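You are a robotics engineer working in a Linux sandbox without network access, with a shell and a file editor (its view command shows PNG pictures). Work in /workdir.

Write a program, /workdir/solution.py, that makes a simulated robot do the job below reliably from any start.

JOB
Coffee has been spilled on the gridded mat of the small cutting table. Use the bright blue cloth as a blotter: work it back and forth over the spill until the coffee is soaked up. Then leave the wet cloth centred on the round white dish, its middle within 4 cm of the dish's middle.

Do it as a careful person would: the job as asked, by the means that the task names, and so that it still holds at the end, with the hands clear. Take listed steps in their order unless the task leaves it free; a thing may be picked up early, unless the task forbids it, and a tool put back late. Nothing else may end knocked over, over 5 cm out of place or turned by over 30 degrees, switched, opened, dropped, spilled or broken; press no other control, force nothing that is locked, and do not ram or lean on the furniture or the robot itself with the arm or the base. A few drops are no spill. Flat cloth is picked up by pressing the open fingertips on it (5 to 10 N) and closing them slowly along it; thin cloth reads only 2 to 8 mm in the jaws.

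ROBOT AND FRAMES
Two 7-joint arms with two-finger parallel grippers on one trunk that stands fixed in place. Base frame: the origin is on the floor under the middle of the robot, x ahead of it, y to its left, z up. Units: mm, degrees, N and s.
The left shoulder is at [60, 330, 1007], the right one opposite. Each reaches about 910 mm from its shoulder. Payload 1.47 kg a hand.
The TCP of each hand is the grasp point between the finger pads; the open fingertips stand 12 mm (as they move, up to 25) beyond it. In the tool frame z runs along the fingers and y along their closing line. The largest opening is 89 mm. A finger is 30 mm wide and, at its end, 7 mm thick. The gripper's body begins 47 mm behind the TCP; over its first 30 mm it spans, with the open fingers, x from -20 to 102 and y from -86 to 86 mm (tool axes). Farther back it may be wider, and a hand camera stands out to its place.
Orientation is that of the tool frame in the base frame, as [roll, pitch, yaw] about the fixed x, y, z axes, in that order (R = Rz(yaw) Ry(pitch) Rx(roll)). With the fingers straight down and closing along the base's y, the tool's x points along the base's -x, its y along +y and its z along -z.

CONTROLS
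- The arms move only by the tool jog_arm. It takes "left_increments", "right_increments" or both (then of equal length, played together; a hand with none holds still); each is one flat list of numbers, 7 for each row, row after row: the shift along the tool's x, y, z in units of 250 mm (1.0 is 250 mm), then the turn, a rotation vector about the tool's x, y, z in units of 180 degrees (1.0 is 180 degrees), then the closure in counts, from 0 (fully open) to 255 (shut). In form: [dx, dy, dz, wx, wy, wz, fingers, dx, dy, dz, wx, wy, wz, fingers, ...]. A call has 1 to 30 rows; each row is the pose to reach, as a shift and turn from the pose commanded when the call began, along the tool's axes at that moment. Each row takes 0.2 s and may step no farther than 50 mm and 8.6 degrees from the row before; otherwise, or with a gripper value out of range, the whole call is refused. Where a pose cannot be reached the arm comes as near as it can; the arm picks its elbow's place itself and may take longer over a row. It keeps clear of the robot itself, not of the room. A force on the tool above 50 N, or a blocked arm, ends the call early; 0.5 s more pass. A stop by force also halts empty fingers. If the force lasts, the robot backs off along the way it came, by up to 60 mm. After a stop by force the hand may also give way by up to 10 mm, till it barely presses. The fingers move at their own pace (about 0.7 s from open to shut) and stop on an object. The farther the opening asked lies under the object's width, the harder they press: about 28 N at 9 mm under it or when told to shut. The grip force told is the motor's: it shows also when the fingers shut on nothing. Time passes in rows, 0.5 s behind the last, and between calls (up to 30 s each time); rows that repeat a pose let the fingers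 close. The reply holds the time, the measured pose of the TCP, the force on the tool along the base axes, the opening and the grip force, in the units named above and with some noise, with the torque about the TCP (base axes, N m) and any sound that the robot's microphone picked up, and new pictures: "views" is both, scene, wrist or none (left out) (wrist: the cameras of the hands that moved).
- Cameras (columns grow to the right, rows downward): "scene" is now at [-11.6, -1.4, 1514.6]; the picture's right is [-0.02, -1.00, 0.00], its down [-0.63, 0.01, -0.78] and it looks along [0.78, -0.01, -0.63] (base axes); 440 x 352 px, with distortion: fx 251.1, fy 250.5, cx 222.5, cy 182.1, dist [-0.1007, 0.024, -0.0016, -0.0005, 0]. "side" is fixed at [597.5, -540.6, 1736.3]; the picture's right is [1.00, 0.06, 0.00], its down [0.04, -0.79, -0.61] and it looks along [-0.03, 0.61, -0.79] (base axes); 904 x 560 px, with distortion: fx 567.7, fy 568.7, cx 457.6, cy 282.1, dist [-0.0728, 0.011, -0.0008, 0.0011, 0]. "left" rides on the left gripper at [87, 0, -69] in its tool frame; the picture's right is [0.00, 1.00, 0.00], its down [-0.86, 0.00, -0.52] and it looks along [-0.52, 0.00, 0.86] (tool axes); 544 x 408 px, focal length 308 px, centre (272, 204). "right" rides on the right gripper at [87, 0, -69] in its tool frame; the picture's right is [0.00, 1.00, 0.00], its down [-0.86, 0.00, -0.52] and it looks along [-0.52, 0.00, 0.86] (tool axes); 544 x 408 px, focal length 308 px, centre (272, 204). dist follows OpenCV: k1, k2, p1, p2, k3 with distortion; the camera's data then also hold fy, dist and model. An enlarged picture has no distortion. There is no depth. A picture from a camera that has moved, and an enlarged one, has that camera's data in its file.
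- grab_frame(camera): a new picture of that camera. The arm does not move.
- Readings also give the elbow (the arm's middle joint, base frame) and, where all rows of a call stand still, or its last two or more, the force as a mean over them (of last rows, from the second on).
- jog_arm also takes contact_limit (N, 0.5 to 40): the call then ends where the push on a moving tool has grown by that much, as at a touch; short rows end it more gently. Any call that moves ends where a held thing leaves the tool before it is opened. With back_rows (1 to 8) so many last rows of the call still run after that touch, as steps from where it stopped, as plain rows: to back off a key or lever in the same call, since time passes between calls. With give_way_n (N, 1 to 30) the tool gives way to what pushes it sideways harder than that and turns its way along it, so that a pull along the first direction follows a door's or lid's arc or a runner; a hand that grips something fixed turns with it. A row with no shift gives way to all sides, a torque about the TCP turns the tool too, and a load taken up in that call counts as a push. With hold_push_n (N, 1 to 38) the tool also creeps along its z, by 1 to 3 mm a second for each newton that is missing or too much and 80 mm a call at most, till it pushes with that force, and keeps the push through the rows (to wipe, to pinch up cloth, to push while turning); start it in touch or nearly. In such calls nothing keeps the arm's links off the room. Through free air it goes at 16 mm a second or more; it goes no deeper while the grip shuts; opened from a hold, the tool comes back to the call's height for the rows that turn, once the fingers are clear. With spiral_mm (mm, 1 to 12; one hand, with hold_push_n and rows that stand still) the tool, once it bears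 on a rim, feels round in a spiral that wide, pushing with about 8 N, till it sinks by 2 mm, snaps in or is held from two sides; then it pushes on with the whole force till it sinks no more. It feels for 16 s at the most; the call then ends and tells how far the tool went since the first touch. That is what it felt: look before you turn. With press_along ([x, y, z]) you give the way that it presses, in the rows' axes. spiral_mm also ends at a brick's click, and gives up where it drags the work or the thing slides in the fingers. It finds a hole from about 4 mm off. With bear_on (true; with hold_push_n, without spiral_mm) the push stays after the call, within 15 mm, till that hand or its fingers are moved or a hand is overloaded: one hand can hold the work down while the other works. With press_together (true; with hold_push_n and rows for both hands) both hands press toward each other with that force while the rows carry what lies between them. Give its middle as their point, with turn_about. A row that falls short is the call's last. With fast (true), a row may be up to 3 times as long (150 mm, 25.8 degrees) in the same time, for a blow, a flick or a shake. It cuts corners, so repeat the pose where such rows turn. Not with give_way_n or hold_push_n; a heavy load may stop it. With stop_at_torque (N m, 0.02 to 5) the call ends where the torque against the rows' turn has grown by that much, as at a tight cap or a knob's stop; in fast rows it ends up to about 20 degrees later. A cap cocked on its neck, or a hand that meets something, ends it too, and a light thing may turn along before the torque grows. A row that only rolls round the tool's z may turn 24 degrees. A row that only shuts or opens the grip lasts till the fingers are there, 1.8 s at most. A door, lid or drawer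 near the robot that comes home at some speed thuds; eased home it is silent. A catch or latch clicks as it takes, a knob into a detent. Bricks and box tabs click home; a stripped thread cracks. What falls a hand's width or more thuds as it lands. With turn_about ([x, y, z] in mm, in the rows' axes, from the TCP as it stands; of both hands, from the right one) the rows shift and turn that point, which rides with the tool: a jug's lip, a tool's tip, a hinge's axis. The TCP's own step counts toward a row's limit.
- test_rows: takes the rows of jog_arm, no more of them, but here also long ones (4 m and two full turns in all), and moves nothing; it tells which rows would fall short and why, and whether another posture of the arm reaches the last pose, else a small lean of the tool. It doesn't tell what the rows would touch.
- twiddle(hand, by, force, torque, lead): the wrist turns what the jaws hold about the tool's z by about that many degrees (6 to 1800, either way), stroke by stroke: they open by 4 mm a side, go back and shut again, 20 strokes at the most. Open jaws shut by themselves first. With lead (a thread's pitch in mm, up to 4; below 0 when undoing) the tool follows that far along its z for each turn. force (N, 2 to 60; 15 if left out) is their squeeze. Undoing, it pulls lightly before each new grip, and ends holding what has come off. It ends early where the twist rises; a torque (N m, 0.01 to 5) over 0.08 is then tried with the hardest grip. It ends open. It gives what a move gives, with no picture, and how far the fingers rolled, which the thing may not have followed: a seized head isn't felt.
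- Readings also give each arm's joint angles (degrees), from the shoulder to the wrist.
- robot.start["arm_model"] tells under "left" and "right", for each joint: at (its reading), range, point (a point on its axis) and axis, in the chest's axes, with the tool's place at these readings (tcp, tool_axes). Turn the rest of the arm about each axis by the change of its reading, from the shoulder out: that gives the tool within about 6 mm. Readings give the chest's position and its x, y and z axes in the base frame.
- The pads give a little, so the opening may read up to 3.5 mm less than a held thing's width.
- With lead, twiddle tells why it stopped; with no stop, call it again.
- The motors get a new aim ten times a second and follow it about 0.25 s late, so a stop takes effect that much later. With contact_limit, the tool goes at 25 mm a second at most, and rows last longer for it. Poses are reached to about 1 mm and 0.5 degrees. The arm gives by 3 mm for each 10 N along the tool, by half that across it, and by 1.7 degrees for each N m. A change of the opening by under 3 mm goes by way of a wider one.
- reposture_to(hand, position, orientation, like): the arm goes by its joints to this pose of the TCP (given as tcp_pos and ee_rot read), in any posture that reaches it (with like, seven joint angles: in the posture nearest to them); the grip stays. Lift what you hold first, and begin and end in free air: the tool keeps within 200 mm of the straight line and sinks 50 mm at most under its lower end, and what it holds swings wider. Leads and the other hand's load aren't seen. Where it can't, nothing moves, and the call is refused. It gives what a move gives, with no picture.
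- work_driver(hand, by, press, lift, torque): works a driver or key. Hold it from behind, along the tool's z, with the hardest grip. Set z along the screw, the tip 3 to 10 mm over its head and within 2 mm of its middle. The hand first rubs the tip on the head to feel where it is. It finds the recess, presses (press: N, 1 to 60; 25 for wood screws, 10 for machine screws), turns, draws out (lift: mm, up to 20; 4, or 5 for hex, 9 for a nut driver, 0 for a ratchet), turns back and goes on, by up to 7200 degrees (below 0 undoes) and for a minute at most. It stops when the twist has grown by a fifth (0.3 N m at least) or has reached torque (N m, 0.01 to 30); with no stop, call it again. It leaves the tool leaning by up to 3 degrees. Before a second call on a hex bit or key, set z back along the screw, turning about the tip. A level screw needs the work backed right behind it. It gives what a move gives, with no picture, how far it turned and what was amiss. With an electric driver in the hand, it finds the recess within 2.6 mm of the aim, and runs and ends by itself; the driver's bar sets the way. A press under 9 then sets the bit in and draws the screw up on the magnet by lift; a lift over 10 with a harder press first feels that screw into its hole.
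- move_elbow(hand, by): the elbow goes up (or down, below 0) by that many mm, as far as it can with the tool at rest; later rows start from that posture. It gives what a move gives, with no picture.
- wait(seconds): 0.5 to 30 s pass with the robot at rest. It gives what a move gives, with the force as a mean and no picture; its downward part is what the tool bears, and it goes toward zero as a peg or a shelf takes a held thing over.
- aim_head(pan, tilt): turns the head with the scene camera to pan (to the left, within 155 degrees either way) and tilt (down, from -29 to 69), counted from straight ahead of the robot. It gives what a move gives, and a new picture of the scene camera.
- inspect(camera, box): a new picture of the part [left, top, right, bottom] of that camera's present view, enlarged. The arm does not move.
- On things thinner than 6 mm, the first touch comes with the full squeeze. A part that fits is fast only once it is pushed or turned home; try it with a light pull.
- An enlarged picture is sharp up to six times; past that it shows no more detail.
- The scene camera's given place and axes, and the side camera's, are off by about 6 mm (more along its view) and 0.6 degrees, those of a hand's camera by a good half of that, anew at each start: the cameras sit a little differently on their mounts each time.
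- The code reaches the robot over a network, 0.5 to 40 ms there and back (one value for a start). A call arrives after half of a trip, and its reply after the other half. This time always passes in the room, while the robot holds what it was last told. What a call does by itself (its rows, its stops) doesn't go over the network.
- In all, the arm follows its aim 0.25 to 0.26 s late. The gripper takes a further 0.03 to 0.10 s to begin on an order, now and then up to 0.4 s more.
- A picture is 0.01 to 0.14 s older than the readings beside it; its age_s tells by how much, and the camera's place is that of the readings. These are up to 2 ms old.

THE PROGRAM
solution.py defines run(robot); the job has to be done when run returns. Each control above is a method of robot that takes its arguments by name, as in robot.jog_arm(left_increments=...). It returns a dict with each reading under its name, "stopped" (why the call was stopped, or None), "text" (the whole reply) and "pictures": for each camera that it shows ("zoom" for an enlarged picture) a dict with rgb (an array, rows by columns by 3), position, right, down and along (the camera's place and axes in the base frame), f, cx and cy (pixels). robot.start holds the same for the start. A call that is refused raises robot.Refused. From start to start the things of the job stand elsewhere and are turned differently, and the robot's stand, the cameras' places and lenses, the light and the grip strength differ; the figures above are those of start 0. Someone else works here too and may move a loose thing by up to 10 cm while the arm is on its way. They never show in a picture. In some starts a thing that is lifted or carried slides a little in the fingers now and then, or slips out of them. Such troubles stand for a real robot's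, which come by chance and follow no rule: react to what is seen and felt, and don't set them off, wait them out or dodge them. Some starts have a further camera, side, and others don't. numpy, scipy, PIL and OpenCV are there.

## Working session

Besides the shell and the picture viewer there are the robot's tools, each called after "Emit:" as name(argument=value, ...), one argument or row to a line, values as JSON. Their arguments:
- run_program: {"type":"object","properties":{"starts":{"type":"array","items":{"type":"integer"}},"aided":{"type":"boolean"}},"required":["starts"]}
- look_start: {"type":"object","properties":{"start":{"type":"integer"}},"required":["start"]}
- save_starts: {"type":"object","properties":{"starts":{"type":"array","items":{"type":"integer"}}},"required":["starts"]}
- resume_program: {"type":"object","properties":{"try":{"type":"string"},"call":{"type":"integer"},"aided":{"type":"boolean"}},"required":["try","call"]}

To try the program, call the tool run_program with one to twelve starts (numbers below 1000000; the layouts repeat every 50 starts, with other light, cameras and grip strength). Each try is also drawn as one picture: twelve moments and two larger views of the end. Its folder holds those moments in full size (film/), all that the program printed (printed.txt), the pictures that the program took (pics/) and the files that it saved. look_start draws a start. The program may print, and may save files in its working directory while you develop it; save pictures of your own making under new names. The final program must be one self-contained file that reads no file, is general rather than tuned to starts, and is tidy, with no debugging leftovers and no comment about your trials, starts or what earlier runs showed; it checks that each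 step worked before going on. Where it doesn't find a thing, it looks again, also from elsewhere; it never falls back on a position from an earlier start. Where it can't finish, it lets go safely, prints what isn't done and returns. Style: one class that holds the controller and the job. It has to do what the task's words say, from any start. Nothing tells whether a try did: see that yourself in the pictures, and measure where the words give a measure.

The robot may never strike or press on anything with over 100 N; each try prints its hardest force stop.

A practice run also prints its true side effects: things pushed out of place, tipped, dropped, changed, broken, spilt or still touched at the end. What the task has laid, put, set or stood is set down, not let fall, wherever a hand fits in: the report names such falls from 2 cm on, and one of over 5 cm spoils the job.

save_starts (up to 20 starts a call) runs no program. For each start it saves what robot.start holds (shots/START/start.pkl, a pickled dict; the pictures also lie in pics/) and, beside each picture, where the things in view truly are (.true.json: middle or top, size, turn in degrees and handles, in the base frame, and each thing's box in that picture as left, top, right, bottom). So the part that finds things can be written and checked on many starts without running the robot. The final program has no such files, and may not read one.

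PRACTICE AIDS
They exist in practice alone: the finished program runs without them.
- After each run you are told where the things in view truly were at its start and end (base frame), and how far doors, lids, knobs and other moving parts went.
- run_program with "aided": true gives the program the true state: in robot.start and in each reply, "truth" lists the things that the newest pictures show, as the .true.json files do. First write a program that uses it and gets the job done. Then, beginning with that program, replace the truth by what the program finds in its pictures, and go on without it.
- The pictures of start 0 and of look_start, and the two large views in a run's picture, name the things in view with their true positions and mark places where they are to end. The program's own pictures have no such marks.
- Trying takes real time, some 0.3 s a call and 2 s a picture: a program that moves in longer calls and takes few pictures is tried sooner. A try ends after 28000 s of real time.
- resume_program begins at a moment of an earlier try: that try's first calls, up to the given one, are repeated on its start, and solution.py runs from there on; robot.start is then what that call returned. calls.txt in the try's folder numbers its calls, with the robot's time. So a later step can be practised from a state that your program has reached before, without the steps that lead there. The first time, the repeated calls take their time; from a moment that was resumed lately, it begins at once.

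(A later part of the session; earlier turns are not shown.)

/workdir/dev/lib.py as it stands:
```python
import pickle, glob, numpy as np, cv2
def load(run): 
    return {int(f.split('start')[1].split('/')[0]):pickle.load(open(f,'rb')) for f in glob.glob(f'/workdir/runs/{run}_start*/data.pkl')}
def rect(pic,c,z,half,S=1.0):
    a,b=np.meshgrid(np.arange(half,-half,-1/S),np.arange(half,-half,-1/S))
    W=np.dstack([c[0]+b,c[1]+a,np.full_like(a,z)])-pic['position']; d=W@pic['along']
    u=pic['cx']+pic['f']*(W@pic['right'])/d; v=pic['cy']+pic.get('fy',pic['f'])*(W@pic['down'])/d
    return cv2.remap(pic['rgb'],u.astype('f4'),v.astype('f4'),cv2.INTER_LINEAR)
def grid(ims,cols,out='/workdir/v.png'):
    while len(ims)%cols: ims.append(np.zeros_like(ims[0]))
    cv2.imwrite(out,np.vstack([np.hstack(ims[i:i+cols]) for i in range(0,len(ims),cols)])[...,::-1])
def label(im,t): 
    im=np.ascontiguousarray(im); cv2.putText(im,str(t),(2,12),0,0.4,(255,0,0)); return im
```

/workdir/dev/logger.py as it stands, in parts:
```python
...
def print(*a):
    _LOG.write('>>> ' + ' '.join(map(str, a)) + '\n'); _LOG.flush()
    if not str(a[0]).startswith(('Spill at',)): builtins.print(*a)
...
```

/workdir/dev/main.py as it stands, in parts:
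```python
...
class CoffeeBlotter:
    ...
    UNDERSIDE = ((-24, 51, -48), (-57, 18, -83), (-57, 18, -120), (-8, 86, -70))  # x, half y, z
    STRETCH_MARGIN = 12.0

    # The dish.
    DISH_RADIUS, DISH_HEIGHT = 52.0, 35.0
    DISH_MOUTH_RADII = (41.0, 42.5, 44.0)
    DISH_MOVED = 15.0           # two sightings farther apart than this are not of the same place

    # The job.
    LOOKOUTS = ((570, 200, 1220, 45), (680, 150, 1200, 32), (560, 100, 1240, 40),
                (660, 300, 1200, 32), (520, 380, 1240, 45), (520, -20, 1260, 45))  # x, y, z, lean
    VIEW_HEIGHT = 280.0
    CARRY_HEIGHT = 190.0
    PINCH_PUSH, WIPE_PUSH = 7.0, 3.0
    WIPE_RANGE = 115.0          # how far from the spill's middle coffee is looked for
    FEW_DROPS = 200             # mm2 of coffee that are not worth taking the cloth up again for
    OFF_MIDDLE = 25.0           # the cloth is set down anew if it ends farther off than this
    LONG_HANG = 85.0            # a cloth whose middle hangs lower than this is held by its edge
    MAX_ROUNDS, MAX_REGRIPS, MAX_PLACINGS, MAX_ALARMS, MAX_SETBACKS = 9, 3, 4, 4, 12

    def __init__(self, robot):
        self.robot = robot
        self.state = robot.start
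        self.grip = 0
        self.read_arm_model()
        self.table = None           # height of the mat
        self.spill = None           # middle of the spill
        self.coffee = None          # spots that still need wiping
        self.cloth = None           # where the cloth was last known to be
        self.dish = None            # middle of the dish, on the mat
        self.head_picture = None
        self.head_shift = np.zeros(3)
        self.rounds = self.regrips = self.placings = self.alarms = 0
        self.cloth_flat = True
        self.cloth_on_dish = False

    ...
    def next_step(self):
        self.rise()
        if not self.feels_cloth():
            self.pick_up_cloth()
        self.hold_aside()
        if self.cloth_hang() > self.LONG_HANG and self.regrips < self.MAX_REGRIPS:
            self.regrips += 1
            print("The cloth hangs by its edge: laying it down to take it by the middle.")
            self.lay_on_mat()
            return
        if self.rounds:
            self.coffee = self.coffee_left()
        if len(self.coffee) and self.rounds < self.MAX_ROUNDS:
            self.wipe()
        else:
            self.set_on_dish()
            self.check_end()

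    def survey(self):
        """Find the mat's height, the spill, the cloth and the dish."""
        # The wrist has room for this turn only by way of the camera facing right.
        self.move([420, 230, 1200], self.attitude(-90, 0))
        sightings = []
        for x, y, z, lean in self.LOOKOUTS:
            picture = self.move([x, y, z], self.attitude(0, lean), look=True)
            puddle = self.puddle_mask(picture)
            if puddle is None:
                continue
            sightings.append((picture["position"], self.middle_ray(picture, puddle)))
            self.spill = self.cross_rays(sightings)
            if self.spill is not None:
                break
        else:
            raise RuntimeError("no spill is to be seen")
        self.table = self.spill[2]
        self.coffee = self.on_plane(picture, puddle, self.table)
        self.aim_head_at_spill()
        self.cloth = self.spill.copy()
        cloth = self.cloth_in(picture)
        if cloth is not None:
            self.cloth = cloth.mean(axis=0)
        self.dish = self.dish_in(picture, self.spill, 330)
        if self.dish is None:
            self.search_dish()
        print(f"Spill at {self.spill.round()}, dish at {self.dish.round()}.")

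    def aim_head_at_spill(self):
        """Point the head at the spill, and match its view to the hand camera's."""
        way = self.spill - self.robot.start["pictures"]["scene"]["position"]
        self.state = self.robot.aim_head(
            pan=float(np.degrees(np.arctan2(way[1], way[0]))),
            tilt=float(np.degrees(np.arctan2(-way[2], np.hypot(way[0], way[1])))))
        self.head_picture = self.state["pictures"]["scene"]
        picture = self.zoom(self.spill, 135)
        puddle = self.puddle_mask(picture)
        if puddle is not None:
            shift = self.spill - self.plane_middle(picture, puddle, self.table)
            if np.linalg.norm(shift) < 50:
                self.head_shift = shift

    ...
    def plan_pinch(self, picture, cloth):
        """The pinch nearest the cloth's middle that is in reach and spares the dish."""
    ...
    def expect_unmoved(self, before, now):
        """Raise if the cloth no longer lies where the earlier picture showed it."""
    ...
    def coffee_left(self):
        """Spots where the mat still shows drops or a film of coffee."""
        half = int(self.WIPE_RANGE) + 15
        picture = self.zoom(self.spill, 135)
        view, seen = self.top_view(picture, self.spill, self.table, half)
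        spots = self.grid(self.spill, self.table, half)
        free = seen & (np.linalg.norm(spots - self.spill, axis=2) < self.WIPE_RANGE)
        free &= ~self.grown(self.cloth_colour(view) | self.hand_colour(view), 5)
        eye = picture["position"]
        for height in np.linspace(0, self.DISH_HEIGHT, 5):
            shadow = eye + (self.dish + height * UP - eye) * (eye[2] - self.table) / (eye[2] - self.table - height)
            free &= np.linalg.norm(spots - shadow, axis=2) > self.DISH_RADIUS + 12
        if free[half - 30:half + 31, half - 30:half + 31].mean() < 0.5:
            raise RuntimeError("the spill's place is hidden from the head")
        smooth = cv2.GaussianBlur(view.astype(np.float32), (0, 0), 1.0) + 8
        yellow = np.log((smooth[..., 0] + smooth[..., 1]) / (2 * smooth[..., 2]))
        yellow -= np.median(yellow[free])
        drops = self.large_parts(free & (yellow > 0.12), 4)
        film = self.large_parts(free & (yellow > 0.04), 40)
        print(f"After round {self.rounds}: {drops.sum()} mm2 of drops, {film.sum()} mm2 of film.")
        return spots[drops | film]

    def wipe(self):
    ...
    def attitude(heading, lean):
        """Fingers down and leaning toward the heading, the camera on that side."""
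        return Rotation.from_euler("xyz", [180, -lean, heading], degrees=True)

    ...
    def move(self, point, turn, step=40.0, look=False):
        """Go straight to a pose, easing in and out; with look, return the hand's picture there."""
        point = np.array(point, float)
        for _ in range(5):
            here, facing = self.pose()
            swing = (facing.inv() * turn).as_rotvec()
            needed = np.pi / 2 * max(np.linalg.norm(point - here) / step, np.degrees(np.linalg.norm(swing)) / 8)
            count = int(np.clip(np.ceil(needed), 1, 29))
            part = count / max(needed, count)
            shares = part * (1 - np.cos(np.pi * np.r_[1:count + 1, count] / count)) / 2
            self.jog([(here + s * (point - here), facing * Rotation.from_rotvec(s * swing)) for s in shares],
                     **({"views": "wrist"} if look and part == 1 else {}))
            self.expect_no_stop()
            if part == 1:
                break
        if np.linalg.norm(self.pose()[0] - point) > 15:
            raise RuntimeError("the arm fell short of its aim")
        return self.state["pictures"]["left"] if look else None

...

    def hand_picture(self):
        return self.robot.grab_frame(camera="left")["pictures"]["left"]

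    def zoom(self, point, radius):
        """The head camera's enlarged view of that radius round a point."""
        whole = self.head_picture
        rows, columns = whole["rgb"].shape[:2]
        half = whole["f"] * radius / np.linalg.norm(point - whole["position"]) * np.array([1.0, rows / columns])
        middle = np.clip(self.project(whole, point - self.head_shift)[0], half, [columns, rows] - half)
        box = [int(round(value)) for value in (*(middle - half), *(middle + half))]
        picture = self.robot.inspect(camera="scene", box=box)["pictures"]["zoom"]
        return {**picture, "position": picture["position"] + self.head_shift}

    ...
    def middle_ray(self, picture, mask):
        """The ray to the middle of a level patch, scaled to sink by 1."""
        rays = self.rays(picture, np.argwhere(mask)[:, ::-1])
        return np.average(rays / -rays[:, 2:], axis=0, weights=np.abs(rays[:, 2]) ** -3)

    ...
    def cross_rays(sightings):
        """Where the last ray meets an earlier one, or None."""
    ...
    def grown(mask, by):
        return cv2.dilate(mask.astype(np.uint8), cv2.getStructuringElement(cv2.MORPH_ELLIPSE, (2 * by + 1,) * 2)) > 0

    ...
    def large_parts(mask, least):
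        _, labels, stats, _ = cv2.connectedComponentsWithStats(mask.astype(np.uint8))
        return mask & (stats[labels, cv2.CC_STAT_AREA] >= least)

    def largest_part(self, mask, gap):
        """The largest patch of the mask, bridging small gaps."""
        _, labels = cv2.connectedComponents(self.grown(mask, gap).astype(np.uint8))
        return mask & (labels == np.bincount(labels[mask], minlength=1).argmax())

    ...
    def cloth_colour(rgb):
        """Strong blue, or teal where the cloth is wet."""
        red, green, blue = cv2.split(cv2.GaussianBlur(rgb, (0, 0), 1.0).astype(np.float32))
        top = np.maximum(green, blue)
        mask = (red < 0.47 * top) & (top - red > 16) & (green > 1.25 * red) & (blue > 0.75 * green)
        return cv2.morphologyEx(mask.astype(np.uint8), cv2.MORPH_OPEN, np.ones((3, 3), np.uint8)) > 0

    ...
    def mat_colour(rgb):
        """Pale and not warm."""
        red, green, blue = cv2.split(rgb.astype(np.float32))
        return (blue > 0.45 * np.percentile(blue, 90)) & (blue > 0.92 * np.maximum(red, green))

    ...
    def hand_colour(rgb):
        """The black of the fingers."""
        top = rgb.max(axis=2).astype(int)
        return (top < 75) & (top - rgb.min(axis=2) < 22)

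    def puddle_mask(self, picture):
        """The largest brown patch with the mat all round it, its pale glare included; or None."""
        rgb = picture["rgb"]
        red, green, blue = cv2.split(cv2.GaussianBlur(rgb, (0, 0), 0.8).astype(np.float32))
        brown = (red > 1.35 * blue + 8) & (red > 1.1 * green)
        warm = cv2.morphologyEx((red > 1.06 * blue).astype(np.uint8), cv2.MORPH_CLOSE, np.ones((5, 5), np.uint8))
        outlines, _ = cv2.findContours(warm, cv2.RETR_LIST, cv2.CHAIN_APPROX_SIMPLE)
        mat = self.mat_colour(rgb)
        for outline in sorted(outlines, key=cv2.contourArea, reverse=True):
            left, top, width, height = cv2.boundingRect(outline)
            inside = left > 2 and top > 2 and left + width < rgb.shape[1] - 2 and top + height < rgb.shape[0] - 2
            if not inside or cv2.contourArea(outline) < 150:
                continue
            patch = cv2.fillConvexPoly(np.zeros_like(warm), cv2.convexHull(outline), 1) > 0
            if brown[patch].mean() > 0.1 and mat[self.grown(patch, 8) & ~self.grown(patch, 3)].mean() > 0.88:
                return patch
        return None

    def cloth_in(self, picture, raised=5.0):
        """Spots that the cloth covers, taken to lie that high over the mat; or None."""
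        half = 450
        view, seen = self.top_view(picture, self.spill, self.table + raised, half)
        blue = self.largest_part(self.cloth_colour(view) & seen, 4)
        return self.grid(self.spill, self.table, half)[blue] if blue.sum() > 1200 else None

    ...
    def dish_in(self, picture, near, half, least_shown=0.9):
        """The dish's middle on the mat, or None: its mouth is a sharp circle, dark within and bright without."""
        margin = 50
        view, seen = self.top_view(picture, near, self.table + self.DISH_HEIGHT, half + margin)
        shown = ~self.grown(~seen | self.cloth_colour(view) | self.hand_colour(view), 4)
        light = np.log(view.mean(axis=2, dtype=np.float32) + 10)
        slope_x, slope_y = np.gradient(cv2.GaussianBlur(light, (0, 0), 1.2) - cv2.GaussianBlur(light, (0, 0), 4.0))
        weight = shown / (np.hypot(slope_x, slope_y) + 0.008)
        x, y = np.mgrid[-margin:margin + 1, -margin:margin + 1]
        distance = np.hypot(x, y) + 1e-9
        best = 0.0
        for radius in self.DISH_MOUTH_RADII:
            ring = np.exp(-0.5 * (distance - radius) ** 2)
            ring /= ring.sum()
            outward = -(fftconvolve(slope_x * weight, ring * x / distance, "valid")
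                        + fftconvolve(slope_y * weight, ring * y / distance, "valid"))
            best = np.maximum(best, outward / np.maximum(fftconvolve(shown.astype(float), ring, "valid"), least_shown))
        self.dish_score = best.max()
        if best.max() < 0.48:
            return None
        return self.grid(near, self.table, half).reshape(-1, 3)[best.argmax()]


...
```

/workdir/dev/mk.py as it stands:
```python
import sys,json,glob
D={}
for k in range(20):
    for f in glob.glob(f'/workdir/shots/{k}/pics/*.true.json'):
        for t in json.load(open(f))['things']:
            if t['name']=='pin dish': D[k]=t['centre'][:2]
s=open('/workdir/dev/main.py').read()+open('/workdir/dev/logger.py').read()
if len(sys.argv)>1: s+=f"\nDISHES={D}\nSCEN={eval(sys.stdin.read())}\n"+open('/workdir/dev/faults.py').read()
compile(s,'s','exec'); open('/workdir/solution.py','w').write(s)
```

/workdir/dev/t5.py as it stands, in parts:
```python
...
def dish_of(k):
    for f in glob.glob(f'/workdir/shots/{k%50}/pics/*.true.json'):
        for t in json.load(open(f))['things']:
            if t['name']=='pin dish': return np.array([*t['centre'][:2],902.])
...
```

```bash
cd /workdir && python3 - <<'E'
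s=open('dev/main.py').read()
def rep(a,b,n=1):
    global s
    assert s.count(a)==n,(a,s.count(a)); s=s.replace(a,b)
rep('''    # The job.
''','''    # The mat's colour, to which the pictures are balanced.
    MAT_TINT = np.array([0.91, 1.02, 1.07])

    # The job.
''')
rep('''    FEW_DROPS = 200 ''','''    FILM_ROUNDS = 5             # a faint tint that outlasts this many rounds is not coffee
    FEW_DROPS = 200 ''')
rep('''        self.head_shift = np.zeros(3)
''','''        self.head_shift = np.zeros(3)
        self.gains = {"left": np.ones(3, np.float32), "zoom": np.ones(3, np.float32)}
''')
rep('''            picture = self.move([x, y, z], self.attitude(0, lean), look=True)
''','''            picture = self.balance("left", self.move([x, y, z], self.attitude(0, lean), look=True))
''')
rep('''        picture = self.zoom(self.spill, 135)
        puddle =''','''        picture = self.balance("zoom", self.zoom(self.spill, 135))
        puddle =''')
rep('''        return self.state["pictures"]["left"] if look else None''','''        return self.picture_in(self.state, "left") if look else None''')
rep('''    def hand_picture(self):
        return self.robot.grab_frame(camera="left")["pictures"]["left"]
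''','''    def picture_in(self, reply, camera):
        picture = reply["pictures"][camera]
        return {**picture, "rgb": picture["rgb"] * self.gains[camera]}

    def balance(self, camera, picture):
        """Learn a camera's colour cast from a picture whose pale part is the mat; return it corrected."""
        light = picture["rgb"].sum(axis=2)
        low, high = np.percentile(light, [65, 85])
        pale = np.median(picture["rgb"][(light >= low) & (light <= high)], axis=0) + 1
        gain = (self.MAT_TINT * pale.mean() / pale).astype(np.float32)
        self.gains[camera] *= gain
        return {**picture, "rgb": picture["rgb"] * gain}

    def hand_picture(self):
        return self.picture_in(self.robot.grab_frame(camera="left"), "left")
''')
rep('''        picture = self.robot.inspect(camera="scene", box=box)["pictures"]["zoom"]''','''        picture = self.picture_in(self.robot.inspect(camera="scene", box=box), "zoom")''')
rep('''        smooth = cv2.GaussianBlur(view.astype(np.float32), (0, 0), 1.0) + 8
''','''        smooth = cv2.GaussianBlur(view, (0, 0), 1.0) + 8
''')
rep('''        drops = self.large_parts(free & (yellow > 0.12), 4)
        film = self.large_parts(free & (yellow > 0.04), 40)
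        print(f"After round {self.rounds}: {drops.sum()} mm2 of drops, {film.sum()} mm2 of film.")
        return spots[drops | film]
''','''        free &= ~self.grown(view[..., 2] > 248 * self.gains["zoom"][2], 1)  # where blue is clipped, the hue is false
        wet = self.large_parts(free & (yellow > 0.12), 4)
        if self.rounds < self.FILM_ROUNDS:
            wet |= self.large_parts(free & (yellow > 0.04), 40)
        return spots[wet]
''')
rep('''            self.coffee = self.coffee_left()
        if len''','''            self.coffee = self.coffee_left()
            print(f"After round {self.rounds} of wiping, {len(self.coffee)} mm2 of the mat are wet.")
        if len''')
rep("cv2.split(cv2.GaussianBlur(rgb, (0, 0), 1.0).astype(np.float32))","cv2.split(cv2.GaussianBlur(rgb, (0, 0), 1.0))")
rep("cv2.split(cv2.GaussianBlur(rgb, (0, 0), 0.8).astype(np.float32))","cv2.split(cv2.GaussianBlur(rgb, (0, 0), 0.8))")
rep("cv2.split(rgb.astype(np.float32))","cv2.split(rgb)")
rep("top = rgb.max(axis=2).astype(int)","top = rgb.max(axis=2)")
rep("view.mean(axis=2, dtype=np.float32)","view.mean(axis=2)")
open('dev/main.py','w').write(s)
E
cat > dev/t8.py <<'E'
"""Detectors under synthetic casts / exposure."""
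import sys; sys.path.insert(0,'/workdir/dev')
from t5 import *
def cast(pic,g,blur=0,noise=0):
    rgb=pic['rgb'].astype('f4')
    if blur: rgb=cv2.GaussianBlur(rgb,(0,0),blur)
    return {**pic,'rgb':np.clip(rgb*g+noise*np.random.randn(*rgb.shape),0,255).astype('u1')}
C={'none':((1,1,1),0,0),'warm':((1.35,1,0.8),0,0),'cold':((0.75,1,1.25),0,0),'green':((0.9,1.12,0.9),0,0),'mag':((1.1,0.9,1.1),0,0),'over':((1.45,)*3,0,0),'dark':((0.5,)*3,0,2),'blur':((1,1,1),1.5,0),'noise':((1,1,1),0,6)}
D=load('012')
for k in map(int,sys.argv[1:]):
    d=dish_of(k); E=D[k]; c0=np.array(E[0]['truth']['blue batik piece']['centre']); sp=c0+[-226,-58,-1]
    print(k)
    for n,(g,b,no) in C.items():
        j=main.CoffeeBlotter(R); j.table=902.; j.spill=sp; j.dish=d; j.cloth=c0*1.0; o=[]; S=[]
        P=lambda e:j.picture_in({'pictures':{e['cam']:cast(e['pic'],np.array(g,'f4'),b,no)}},e['cam'])
        T=lambda t:[e for e in E if e['tag'].startswith(t) and e['cam']!='scene']
        for e in T('move<survey'):
            p=j.balance('left',P(e)); m=j.puddle_mask(p)
            if m is not None: S.append((p['position'],j.middle_ray(p,m)))
        q=j.cross_rays(S) if S else None; o.append('spill '+str(None if q is None else (q-sp).round()))
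        p=j.balance('zoom',P(T('zoom<aim')[0])); m=j.puddle_mask(p); o.append('z '+str(None if m is None else m.sum()))
        p1=P(T('move<look_down<search_cloth')[0]); c=j.cloth_in(p1); o.append('cloth '+str(None if c is None else (len(c),(c.mean(0)-c0)[:2].round().tolist())))
        try: j.plan_pinch(p1,c); j.expect_unmoved(p1,P(T('move<pick_up')[0])); j.expect_unmoved(p1,P(T('hand_picture')[0]))
        except RuntimeError as x: o.append('!!'+str(x))
        q=j.dish_in(P(T('move<hover<sight_dish')[-1]),d,160); o.append(f'dish {j.dish_score:.2f}')
        q=j.dish_in(P(T('zoom<dish_by_head<set_on')[0]),d,130); o.append(f'{j.dish_score:.2f}')
        w=[]
        for e in T('zoom<coffee_left')[:5]:
            j.zoom=lambda a,b_:P(e)
            try: w.append(len(j.coffee_left()))
            except RuntimeError: w.append('hid')
        o.append(f'wet {w}')
        o.append('held '+str([int(j.largest_part(j.cloth_colour(P(e)['rgb']),4).sum()) for e in T('zoom<cloth_hang')[-1:]]))
        c=j.cloth_in(P(T('move<look_down<check_end')[-1]),35); o.append('end '+str(None if c is None else (len(c),(c.mean(0)-d)[:2].round().tolist())))
        print('  ',n.ljust(6),' '.join(o))
E
python3 dev/t8.py 150 202 203 205 2>&1
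```

```text
150
   none   spill [ 2. -2. -1.] z 4561 cloth (27330, [0.0, 1.0]) dish 0.77 0.65 wet [1863, 260, 0, 0] held [4505] end (6321, [-1.0, -1.0])
   warm   spill [ 2. -2. -1.] z 4562 cloth (27377, [0.0, 1.0]) dish 0.76 0.65 wet [1896, 265, 0, 0] held [4506] end (6327, [-1.0, -1.0])
   cold   spill [ 2. -2. -0.] z 4465 cloth (27286, [-0.0, 0.0]) dish 0.75 0.64 wet [17, 0, 0, 0] held [4548] end (6400, [-1.0, -1.0])
   green  spill [ 2. -2. -1.] z 4557 cloth (27334, [0.0, 1.0]) dish 0.77 0.65 wet [1826, 216, 0, 0] held [4505] end (6330, [-1.0, -1.0])
   mag    spill [ 2. -2. -1.] z 4557 cloth (27285, [0.0, 1.0]) dish 0.77 0.65 wet [1895, 265, 0, 0] held [4508] end (6326, [-1.0, -1.0])
   over   spill [ 2. -2. -0.] z 4351 cloth (27301, [-0.0, 0.0]) dish 0.59 0.62 wet [151, 0, 0, 0] held [4644] end (6480, [-2.0, -1.0])
   dark   spill [ 2. -2. -1.] z 4561 cloth (27336, [0.0, 1.0]) dish 0.30 0.22 wet ['hid', 'hid', 'hid', 0] held [4063] end (6324, [-1.0, -1.0])
   blur   spill [ 1. -2. -1.] z 4533 cloth (27138, [0.0, 1.0]) dish 0.75 0.62 wet [2076, 292, 0, 0] held [4298] end (6147, [-2.0, -1.0])
   noise  spill [ 2. -2.  0.] z 4566 cloth (27326, [0.0, 1.0]) dish 0.77 0.65 wet [1998, 320, 0, 0] held [4501] end (6317, [-1.0, -1.0])
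202
   none   spill [ 1. -0.  3.] z 4562 cloth (28990, [2.0, 3.0]) dish 0.79 0.67 wet [3256, 422, 0, 0] held [3860] end (7150, [11.0, 12.0])
   warm   spill [ 1. -0.  3.] z 4997 cloth (28682, [2.0, 3.0]) dish 0.76 0.63 wet [10700, 6882, 5731, 1622] held [3627] end (6942, [11.0, 12.0])
   cold   spill [ 1. -0.  3.] z 4559 cloth (29131, [2.0, 3.0]) dish 0.76 0.67 wet [3219, 426, 0, 0] held [3863] end (7337, [11.0, 12.0])
   green  spill [ 1. -0.  3.] z 4561 cloth (28996, [2.0, 3.0]) dish 0.78 0.67 wet [3404, 432, 0, 0] held [3851] end (7155, [11.0, 12.0])
   mag    spill [ 1. -0.  3.] z 4637 cloth (28999, [2.0, 3.0]) dish 0.77 0.66 wet [8966, 4938, 3822, 0] held [3820] end (7172, [11.0, 12.0])
   over   spill [ 1. -0.  3.] z 5288 cloth (28799, [1.0, 3.0]) dish 0.54 0.58 wet [10291, 9862, 9026, 1262] held [3682] end (7179, [11.0, 12.0])
   dark   spill [1. 0. 4.] z 4582 cloth (28993, [2.0, 3.0]) dish 0.27 0.22 wet ['hid', 'hid', 'hid', 0] held [2762] end (7155, [11.0, 12.0])
   blur   spill [ 1. -0.  3.] z 4552 cloth (28820, [1.0, 3.0]) dish 0.78 0.61 wet [3488, 483, 0, 0] held [3683] end (6997, [11.0, 12.0])
   noise  spill [1. 0. 4.] z 4562 cloth (28979, [2.0, 3.0]) dish 0.79 0.67 wet [3298, 565, 0, 0] held [3854] end (7154, [11.0, 12.0])
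203
   none   spill [-4. -3.  1.] z 4703 cloth (28567, [-3.0, 1.0]) dish 0.69 0.66 wet [553, 76, 49, 0, 0] held [5587] end (6310, [-17.0, 2.0])
   warm   spill [-4. -3.  1.] z 4889 cloth (28590, [-3.0, 1.0]) dish 0.69 0.61 wet [3889, 3660, 3163, 3178, 2765] held [5486] end (6313, [-17.0, 2.0])
   cold   spill [-4. -3.  1.] z 4513 cloth (28513, [-3.0, 1.0]) dish 0.68 0.62 wet [166, 0, 0, 0, 0] held [5778] end (6312, [-17.0, 2.0])
   green  spill [-4. -3.  1.] z 4702 cloth (28571, [-3.0, 1.0]) dish 0.68 0.64 wet [874, 198, 74, 0, 0] held [5587] end (6316, [-17.0, 2.0])
   mag    spill [-4. -3.  1.] z 4616 cloth (28550, [-3.0, 1.0]) dish 0.69 0.63 wet [209, 55, 22, 0, 0] held [5700] end (6315, [-17.0, 2.0])
   over   spill [-4. -3.  1.] z 4628 cloth (28692, [-3.0, 1.0]) dish 0.63 0.38 wet [259, 41, 19, 0, 0] held [5748] end (6468, [-17.0, 2.0])
   dark   spill [-4. -3.  1.] z 4695 cloth (28570, [-3.0, 1.0]) dish 0.23 0.33 wet [2842, 3178, 3299, 3539, 3473] held [5355] end (6318, [-17.0, 2.0])
   blur   spill [-4. -3.  1.] z 4674 cloth (28400, [-3.0, 1.0]) dish 0.75 0.61 wet [666, 90, 64, 0, 0] held [5338] end (6109, [-17.0, 2.0])
   noise  spill [-4. -3.  2.] z 4707 cloth (28580, [-3.0, 1.0]) dish 0.68 0.65 wet [437, 76, 51, 0, 0] held [5560] end (6312, [-17.0, 2.0])
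205
   none   spill [ 2. -7.  0.] z 5022 cloth (27817, [1.0, -4.0]) dish 0.79 0.67 wet [2013, 57, 0, 0] held [5900] end (4849, [-7.0, -13.0])
   warm   spill [ 2. -7.  1.] z 5025 cloth (27819, [1.0, -4.0]) dish 0.77 0.66 wet [2047, 58, 0, 0] held [5909] end (4851, [-7.0, -13.0])
   cold   spill [ 2. -7.  0.] z 4986 cloth (27804, [1.0, -4.0]) dish 0.78 0.66 wet [85, 0, 0, 0] held [5931] end (4862, [-7.0, -13.0])
   green  spill [ 2. -7.  1.] z 5025 cloth (27820, [1.0, -4.0]) dish 0.79 0.66 wet [1945, 57, 0, 0] held [5899] end (4855, [-7.0, -13.0])
   mag    spill [ 2. -7.  0.] z 5025 cloth (27821, [1.0, -4.0]) dish 0.79 0.67 wet [2191, 58, 0, 0] held [5902] end (4854, [-7.0, -13.0])
   over   spill [ 2. -7.  1.] z 4853 cloth (27932, [1.0, -4.0]) dish 0.56 0.60 wet [138, 0, 0, 0] held [6063] end (4952, [-7.0, -13.0])
   dark   spill [ 2. -7.  0.] z 5020 cloth (27818, [1.0, -4.0]) dish 0.30 0.18 wet ['hid', 'hid', 'hid', 0] held [5093] end (4862, [-7.0, -13.0])
   blur   spill [ 2. -7.  1.] z 5010 cloth (27632, [1.0, -4.0]) dish 0.76 0.64 wet [2187, 68, 0, 0] held [5693] end (4693, [-7.0, -13.0])
   noise  spill [ 2. -7.  0.] z 5029 cloth (27831, [1.0, -4.0]) dish 0.79 0.66 wet [2407, 108, 0, 0] held [5856] end (4855, [-7.0, -13.0])
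```

```bash
cd /workdir && python3 - <<'E'
s=open('dev/main.py').read()
def rep(a,b,n=1):
    global s
    assert s.count(a)==n,(a,s.count(a)); s=s.replace(a,b)
rep("MAT_TINT = np.array([0.91, 1.02, 1.07])","MAT_RGB = np.array([180.0, 202.0, 212.0])")
rep("gain = (self.MAT_TINT * pale.mean() / pale).astype(np.float32)","gain = (self.MAT_RGB / pale).astype(np.float32)")
rep("Learn a camera's colour cast from a picture whose pale part is the mat; return it corrected.","Learn a camera's cast and brightness from a picture whose pale part is the mat; return it corrected.")
rep('''        yellow -= np.median(yellow[free])
        free &= ~self.grown(view[..., 2] > 248 * self.gains["zoom"][2], 1)  # where blue is clipped, the hue is false
''','''        # Overexposure falsifies the hue: toward yellow where blue is clipped, away from it elsewhere.
        clipped = view > 248 * self.gains["zoom"]
        yellow -= max(np.median(yellow[part]) for part in (free, free & ~clipped.any(axis=2)) if part.any())
        free &= ~self.grown(clipped[..., 2], 1)
''')
rep('''        return (top < 75) & (top - rgb.min(axis=2) < 22)
''','''        mask = (top < 72) & (top - rgb.min(axis=2) < 22)
        return cv2.morphologyEx(mask.astype(np.uint8), cv2.MORPH_OPEN, np.ones((5, 5), np.uint8)) > 0
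''')
open('dev/main.py','w').write(s)
E
python3 dev/t8.py 202 203 205 2>&1
```

```text
202
   none   spill [ 1. -0.  3.] z 4562 cloth (28992, [2.0, 3.0]) dish 0.79 0.67 wet [3046, 459, 0, 0] held [3842] end (7153, [11.0, 12.0])
   warm   spill [ 1. -0.  3.] z 4990 cloth (28683, [1.0, 3.0]) dish 0.76 0.64 wet [4501, 3942, 3633, 0] held [3609] end (6943, [11.0, 12.0])
   cold   spill [ 1. -0.  3.] z 4559 cloth (29132, [2.0, 3.0]) dish 0.76 0.67 wet [3391, 463, 0, 0] held [3856] end (7337, [11.0, 12.0])
   green  spill [ 1. -0.  3.] z 4559 cloth (29000, [2.0, 3.0]) dish 0.77 0.67 wet [3612, 468, 0, 0] held [3841] end (7155, [11.0, 12.0])
   mag    spill [ 1. -0.  3.] z 4637 cloth (29002, [2.0, 3.0]) dish 0.77 0.66 wet [9098, 4875, 3800, 0] held [3796] end (7174, [11.0, 12.0])
   over   spill [ 1. -0.  3.] z 5238 cloth (28802, [1.0, 3.0]) dish 0.54 0.58 wet [4141, 3927, 3919, 0] held [3617] end (7180, [11.0, 12.0])
   dark   spill [ 1. -0.  3.] z 4560 cloth (29002, [2.0, 3.0]) dish 0.79 0.67 wet [3378, 550, 0, 0] held [3817] end (7156, [11.0, 12.0])
   blur   spill [ 1. -0.  3.] z 4550 cloth (28827, [1.0, 3.0]) dish 0.78 0.62 wet [3541, 483, 0, 0] held [3662] end (7000, [11.0, 12.0])
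   noise  spill [1. 0. 4.] z 4577 cloth (28996, [2.0, 3.0]) dish 0.79 0.67 wet [3386, 554, 63, 0] held [3767] end (7155, [11.0, 12.0])
203
   none   spill [-4. -3.  1.] z 4702 cloth (28570, [-3.0, 1.0]) dish 0.70 0.66 wet [636, 76, 49, 0, 0] held [5564] end (6311, [-17.0, 2.0])
   warm   spill [-4. -3.  1.] z 4886 cloth (28592, [-3.0, 1.0]) dish 0.70 0.61 wet [3859, 3651, 3149, 3155, 2744] held [5464] end (6314, [-17.0, 2.0])
   cold   spill [-4. -3.  1.] z 4513 cloth (28515, [-3.0, 1.0]) dish 0.69 0.63 wet [244, 0, 0, 0, 0] held [5751] end (6312, [-17.0, 2.0])
   green  spill [-4. -3.  1.] z 4700 cloth (28575, [-3.0, 1.0]) dish 0.70 0.65 wet [827, 198, 74, 0, 0] held [5569] end (6316, [-17.0, 2.0])
   mag    spill [-4. -3.  1.] z 4614 cloth (28551, [-3.0, 1.0]) dish 0.70 0.64 wet [292, 55, 21, 0, 0] held [5670] end (6317, [-17.0, 2.0])
   over   spill [-4. -3.  1.] z 4627 cloth (28694, [-3.0, 1.0]) dish 0.63 0.38 wet [259, 41, 18, 0, 0] held [5719] end (6469, [-17.0, 2.0])
   dark   spill [-4. -3.  1.] z 4684 cloth (28587, [-3.0, 1.0]) dish 0.70 0.66 wet [4162, 4044, 3900, 4038, 4123] held [5571] end (6314, [-17.0, 2.0])
   blur   spill [-4. -3.  1.] z 4671 cloth (28401, [-3.0, 1.0]) dish 0.75 0.60 wet [661, 90, 64, 0, 0] held [5311] end (6113, [-17.0, 2.0])
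   noise  spill [-4. -3.  2.] z 4699 cloth (28570, [-3.0, 1.0]) dish 0.70 0.66 wet [555, 73, 51, 0, 0] held [5523] end (6306, [-17.0, 2.0])
205
   none   spill [ 2. -7.  0.] z 5022 cloth (27819, [1.0, -4.0]) dish 0.79 0.67 wet [2130, 57, 0, 0] held [5909] end (4852, [-7.0, -13.0])
   warm   spill [ 2. -7.  1.] z 5025 cloth (27821, [1.0, -4.0]) dish 0.77 0.67 wet [2146, 57, 0, 0] held [5909] end (4851, [-7.0, -13.0])
   cold   spill [ 2. -7.  0.] z 4979 cloth (27806, [1.0, -4.0]) dish 0.78 0.67 wet [182, 0, 0, 0] held [5940] end (4862, [-7.0, -13.0])
   green  spill [ 2. -7.  0.] z 5025 cloth (27821, [1.0, -4.0]) dish 0.79 0.67 wet [2065, 57, 0, 0] held [5910] end (4856, [-7.0, -13.0])
   mag    spill [ 2. -7.  0.] z 5025 cloth (27824, [1.0, -4.0]) dish 0.79 0.67 wet [2233, 57, 0, 0] held [5902] end (4857, [-7.0, -13.0])
   over   spill [ 2. -7.  1.] z 4853 cloth (27939, [1.0, -4.0]) dish 0.55 0.61 wet [139, 0, 0, 0] held [6036] end (4952, [-7.0, -13.0])
   dark   spill [ 2. -7. -0.] z 5016 cloth (27818, [1.0, -4.0]) dish 0.79 0.68 wet [2430, 114, 0, 0] held [5879] end (4857, [-7.0, -13.0])
   blur   spill [ 2. -7.  1.] z 5010 cloth (27638, [1.0, -4.0]) dish 0.76 0.66 wet [2257, 68, 0, 0] held [5703] end (4696, [-7.0, -13.0])
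   noise  spill [ 2. -7.  1.] z 5016 cloth (27830, [1.0, -4.0]) dish 0.79 0.68 wet [2498, 0, 0, 0] held [5851] end (4859, [-7.0, -13.0])
```

```bash
cd /workdir && python3 dev/mk.py f <<'E'
{2:{'drop':[('move<set_on_dish<set_on_dish',1,0)]},
 11:{'drop':[('move<set_on_dish<set_on_dish',2,0)]},
 3:{'drop':[('move<set_on_dish<set_on_dish',1,0.4)]},
 14:{'drop':[('move<set_on_dish<set_on_dish',2,0)]},
 18:{'drop':[('move<set_on_dish<set_on_dish',1,0.3)]},
 19:{'movedish':(10,-95)},
 1:{'movecloth':(-60,-50)},
 9:{'movecloth':(60,0)},
 7:{'movecloth':(30,90)},
 12:{'corner':(55,-75)},
 13:{'off':(50,-30),'keep':1},
 4:{'drop':[('move<wipe',3,0.5)]},
}
E
```

```text
(no output)
```

Emit:
run_program(
  starts=[302,311,303,364,418,319,301,309,407,312,313,354],
  aided=true,
)

```text
start 302: the program ran to its end; ended at 149 s after 69 calls; force stops 0; side effects: none; picture: runs/017_start302/film.png
truly, at the start (base frame, mm): blue batik piece middle [925.0, 160.0, 903.0]; pin dish middle [772.0, 306.0, 919.0], turned 17.0 degrees
truly, at the end (base frame, mm): blue batik piece middle [772.0, 302.0, 935.0]; pin dish middle [772.0, 306.0, 919.0], turned 17.0 degrees
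scenario 2 {'drop': [('move<set_on_dish<set_on_dish', 1, 0)]}
After round 1 of wiping, 1781 mm2 of the mat are wet.
After round 2 of wiping, 0 mm2 of the mat are wet.
(dropped)
Trying again: the cloth has slipped out of the fingers
After round 2 of wiping, 0 mm2 of the mat are wet.
The cloth's middle lies 8 mm from the dish's.
Done: the coffee is soaked up and the cloth lies centred on the dish.

start 311: the program ran to its end; ended at 297 s after 145 calls; force stops 0; side effects: none; picture: runs/017_start311/film.png
truly, at the start (base frame, mm): blue batik piece middle [875.0, 210.0, 903.0]; pin dish middle [672.0, 338.0, 919.0], turned 74.0 degrees
truly, at the end (base frame, mm): blue batik piece middle [668.0, 335.0, 929.0]; pin dish middle [668.0, 330.0, 919.0], turned 75.0 degrees
scenario 11 {'drop': [('move<set_on_dish<set_on_dish', 2, 0)]}
After round 1 of wiping, 2598 mm2 of the mat are wet.
After round 2 of wiping, 0 mm2 of the mat are wet.
(dropped)
Trying again: the cloth has slipped out of the fingers
Trying again: the fingers met something above the mat
Trying again: the fingers met something above the mat
Trying again: the fingers met something above the mat
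Trying again: the fingers met something above the mat
Trying again: the fingers met something above the mat
Trying again: the fingers met something above the mat
Trying again: the fingers met something above the mat
Trying again: the fingers met something above the mat
Trying again: the fingers met something above the mat
Trying again: the fingers met something above the mat
Trying again: the fingers met something above the mat
Stopped: the fingers met something above the mat
Not done: the cloth is not centred on the dish.

start 303: the program ran to its end; ended at 353 s after 166 calls; force stops 0; side effects: pin dish was pushed out of place; pin dish is still touched; picture: runs/017_start303/film.png
truly, at the start (base frame, mm): blue batik piece middle [875.0, 210.0, 903.0]; pin dish middle [662.0, 288.0, 919.0], turned -155.0 degrees
truly, at the end (base frame, mm): blue batik piece middle [641.0, 291.0, 1079.0]; pin dish middle [662.0, 287.0, 1066.0], turned -157.0 degrees
scenario 3 {'drop': [('move<set_on_dish<set_on_dish', 1, 0.4)]}
After round 1 of wiping, 2872 mm2 of the mat are wet.
After round 2 of wiping, 0 mm2 of the mat are wet.
(dropped)
Trying again: the cloth has slipped out of the fingers
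After round 2 of wiping, 0 mm2 of the mat are wet.
The cloth's middle lies 28 mm from the dish's.
Trying again: the fingers met something above the mat
Trying again: the fingers met something above the mat
Trying again: the fingers met something above the mat
Trying again: the fingers met something above the mat
Trying again: the fingers met something above the mat
Trying again: the fingers met something above the mat
Trying again: the fingers met something above the mat
Trying again: the fingers met something above the mat
Trying again: the fingers met something above the mat
Trying again: the fingers met something above the mat
Trying again: the fingers met something above the mat
Stopped: the fingers met something above the mat
Not done: the cloth is not centred on the dish.

start 364: the program ran to its end; ended at 298 s after 145 calls; force stops 0; side effects: none; picture: runs/017_start364/film.png
truly, at the start (base frame, mm): blue batik piece middle [925.0, 260.0, 903.0]; pin dish middle [628.0, 403.0, 919.0], turned 172.0 degrees
truly, at the end (base frame, mm): blue batik piece middle [625.0, 410.0, 927.0]; pin dish middle [629.0, 411.0, 919.0], turned 168.0 degrees
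scenario 14 {'drop': [('move<set_on_dish<set_on_dish', 2, 0)]}
After round 1 of wiping, 2101 mm2 of the mat are wet.
After round 2 of wiping, 0 mm2 of the mat are wet.
(dropped)
Trying again: the cloth has slipped out of the fingers
Trying again: the fingers met something above the mat
Trying again: the fingers met something above the mat
Trying again: the fingers met something above the mat
Trying again: the fingers met something above the mat
Trying again: the fingers met something above the mat
Trying again: the fingers met something above the mat
Trying again: the fingers met something above the mat
Trying again: the fingers met something above the mat
Trying again: the fingers met something above the mat
Trying again: the fingers met something above the mat
Trying again: the fingers met something above the mat
Stopped: the fingers met something above the mat
Not done: the cloth is not centred on the dish.

start 418: the program ran to its end; ended at 149 s after 70 calls; force stops 0; side effects: none; picture: runs/017_start418/film.png
truly, at the start (base frame, mm): blue batik piece middle [875.0, 260.0, 903.0]; pin dish middle [605.0, 356.0, 919.0], turned 47.0 degrees
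truly, at the end (base frame, mm): blue batik piece middle [604.0, 361.0, 933.0]; pin dish middle [605.0, 357.0, 919.0], turned 47.0 degrees
scenario 18 {'drop': [('move<set_on_dish<set_on_dish', 1, 0.3)]}
After round 1 of wiping, 830 mm2 of the mat are wet.
After round 2 of wiping, 0 mm2 of the mat are wet.
(dropped)
Trying again: the cloth has slipped out of the fingers
After round 2 of wiping, 0 mm2 of the mat are wet.
The cloth's middle lies 6 mm from the dish's.
Done: the coffee is soaked up and the cloth lies centred on the dish.

start 319: the program ran to its end; ended at 160 s after 74 calls; force stops 0; side effects: pin dish was pushed out of place; picture: runs/017_start319/film.png
truly, at the start (base frame, mm): blue batik piece middle [875.0, 160.0, 903.0]; pin dish middle [625.0, 293.0, 919.0], turned -114.0 degrees
truly, at the end (base frame, mm): blue batik piece middle [634.0, 212.0, 933.0]; pin dish middle [644.0, 201.0, 919.0], turned -123.0 degrees
scenario 19 {'movedish': (10, -95)}
(dish moved)
After round 1 of wiping, 1099 mm2 of the mat are wet.
After round 2 of wiping, 44 mm2 of the mat are wet.
After round 3 of wiping, 0 mm2 of the mat are wet.
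The cloth's middle lies 18 mm from the dish's.
Done: the coffee is soaked up and the cloth lies centred on the dish.

start 301: the program ran to its end; ended at 145 s after 73 calls; force stops 0; side effects: none; picture: runs/017_start301/film.png
truly, at the start (base frame, mm): blue batik piece middle [875.0, 210.0, 903.0]; pin dish middle [731.0, 289.0, 919.0], turned -126.0 degrees
truly, at the end (base frame, mm): blue batik piece middle [729.0, 290.0, 934.0]; pin dish middle [731.0, 289.0, 919.0], turned -126.0 degrees
scenario 1 {'movecloth': (-60, -50)}
(cloth moved)
After round 1 of wiping, 1559 mm2 of the mat are wet.
After round 2 of wiping, 41 mm2 of the mat are wet.
After round 3 of wiping, 0 mm2 of the mat are wet.
The cloth's middle lies 4 mm from the dish's.
Done: the coffee is soaked up and the cloth lies centred on the dish.

start 309: the program crashed; ended at 15 s after 6 calls; force stops 0; side effects: none; picture: runs/017_start309/film.png
truly, at the start (base frame, mm): blue batik piece middle [925.0, 160.0, 903.0]; pin dish middle [758.0, 306.0, 919.0], turned 75.0 degrees
truly, at the end (base frame, mm): blue batik piece middle [925.0, 160.0, 903.0]; pin dish middle [758.0, 306.0, 919.0], turned 75.0 degrees
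scenario 9 {'movecloth': (60, 0)}
Traceback (most recent call last):
  File "solution.py", line 808, in run
    try: job.do_job()
         ~~~~~~~~~~^^
  File "solution.py", line 68, in do_job
    self.work()
    ~~~~~~~~~^^
  File "solution.py", line 864, in work
    turn = s.attitude(h, max(s.least_lean(q + 20 * UP, h, 10, 60) for q in (p, p + d)))
                         ~~~^^^^^^^^^^^^^^^^^^^^^^^^^^^^^^^^^^^^^^^^^^^^^^^^^^^^^^^^^^
TypeError: '>' not supported between instances of 'NoneType' and 'int'

start 407: the program ran to its end; ended at 131 s after 60 calls; force stops 0; side effects: none; picture: runs/017_start407/film.png
truly, at the start (base frame, mm): blue batik piece middle [875.0, 260.0, 903.0]; pin dish middle [663.0, 359.0, 919.0], turned 147.0 degrees
truly, at the end (base frame, mm): blue batik piece middle [647.0, 368.0, 933.0]; pin dish middle [663.0, 359.0, 919.0], turned 147.0 degrees
scenario 7 {'movecloth': (30, 90)}
(cloth moved)
After round 1 of wiping, 2548 mm2 of the mat are wet.
After round 2 of wiping, 0 mm2 of the mat are wet.
The cloth's middle lies 17 mm from the dish's.
Done: the coffee is soaked up and the cloth lies centred on the dish.

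start 312: the program crashed; ended at 17 s after 6 calls; force stops 0; side effects: none; picture: runs/017_start312/film.png
truly, at the start (base frame, mm): blue batik piece middle [875.0, 210.0, 903.0]; pin dish middle [745.0, 261.0, 919.0], turned 8.0 degrees
truly, at the end (base frame, mm): blue batik piece middle [875.0, 210.0, 903.0]; pin dish middle [745.0, 261.0, 919.0], turned 8.0 degrees; green quilting ruler middle [842.0, -100.0, 905.0], turned 178.0 degrees
scenario 12 {'corner': (55, -75)}
Traceback (most recent call last):
  File "solution.py", line 808, in run
    try: job.do_job()
         ~~~~~~~~~~^^
  File "solution.py", line 68, in do_job
    self.work()
    ~~~~~~~~~^^
  File "solution.py", line 867, in work
    super().work()
    ~~~~~~~~~~~~^^
  File "solution.py", line 87, in work
    self.next_step()
    ~~~~~~~~~~~~~~^^
  File "solution.py", line 97, in next_step
    self.pick_up_cloth()
    ~~~~~~~~~~~~~~~~~~^^
  File "solution.py", line 162, in pick_up_cloth
    turn = self.attitude(heading, lean)
  File "solution.py", line 491, in attitude
    return Rotation.from_euler("xyz", [180, -lean, heading], degrees=True)
                                            ^^^^^
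TypeError: bad operand type for unary -: 'NoneType'

start 313: the program ran to its end; ended at 161 s after 73 calls; force stops 0; side effects: none; picture: runs/017_start313/film.png
truly, at the start (base frame, mm): blue batik piece middle [875.0, 210.0, 903.0]; pin dish middle [598.0, 280.0, 919.0], turned 64.0 degrees
truly, at the end (base frame, mm): blue batik piece middle [580.0, 278.0, 940.0]; pin dish middle [598.0, 280.0, 919.0], turned 64.0 degrees
scenario 13 {'off': (50, -30), 'keep': 1}
After round 1 of wiping, 1982 mm2 of the mat are wet.
After round 2 of wiping, 0 mm2 of the mat are wet.
The cloth's middle lies 49 mm from the dish's.
After round 2 of wiping, 0 mm2 of the mat are wet.
The cloth's middle lies 25 mm from the dish's.
Done: the coffee is soaked up and the cloth lies centred on the dish.

start 354: the program ran to its end; ended at 158 s after 77 calls; force stops 0; side effects: none; picture: runs/017_start354/film.png
truly, at the start (base frame, mm): blue batik piece middle [875.0, 160.0, 903.0]; pin dish middle [585.0, 247.0, 919.0], turned 166.0 degrees
truly, at the end (base frame, mm): blue batik piece middle [585.0, 250.0, 935.0]; pin dish middle [585.0, 247.0, 919.0], turned 166.0 degrees
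scenario 4 {'drop': [('move<wipe', 3, 0.5)]}
After round 1 of wiping, 2019 mm2 of the mat are wet.
(dropped)
Trying again: the cloth has slipped out of the fingers
Trying again: the cloth has slipped out of the fingers
After round 1 of wiping, 66 mm2 of the mat are wet.
After round 2 of wiping, 0 mm2 of the mat are wet.
The cloth's middle lies 2 mm from the dish's.
Done: the coffee is soaked up and the cloth lies centred on the dish.
```

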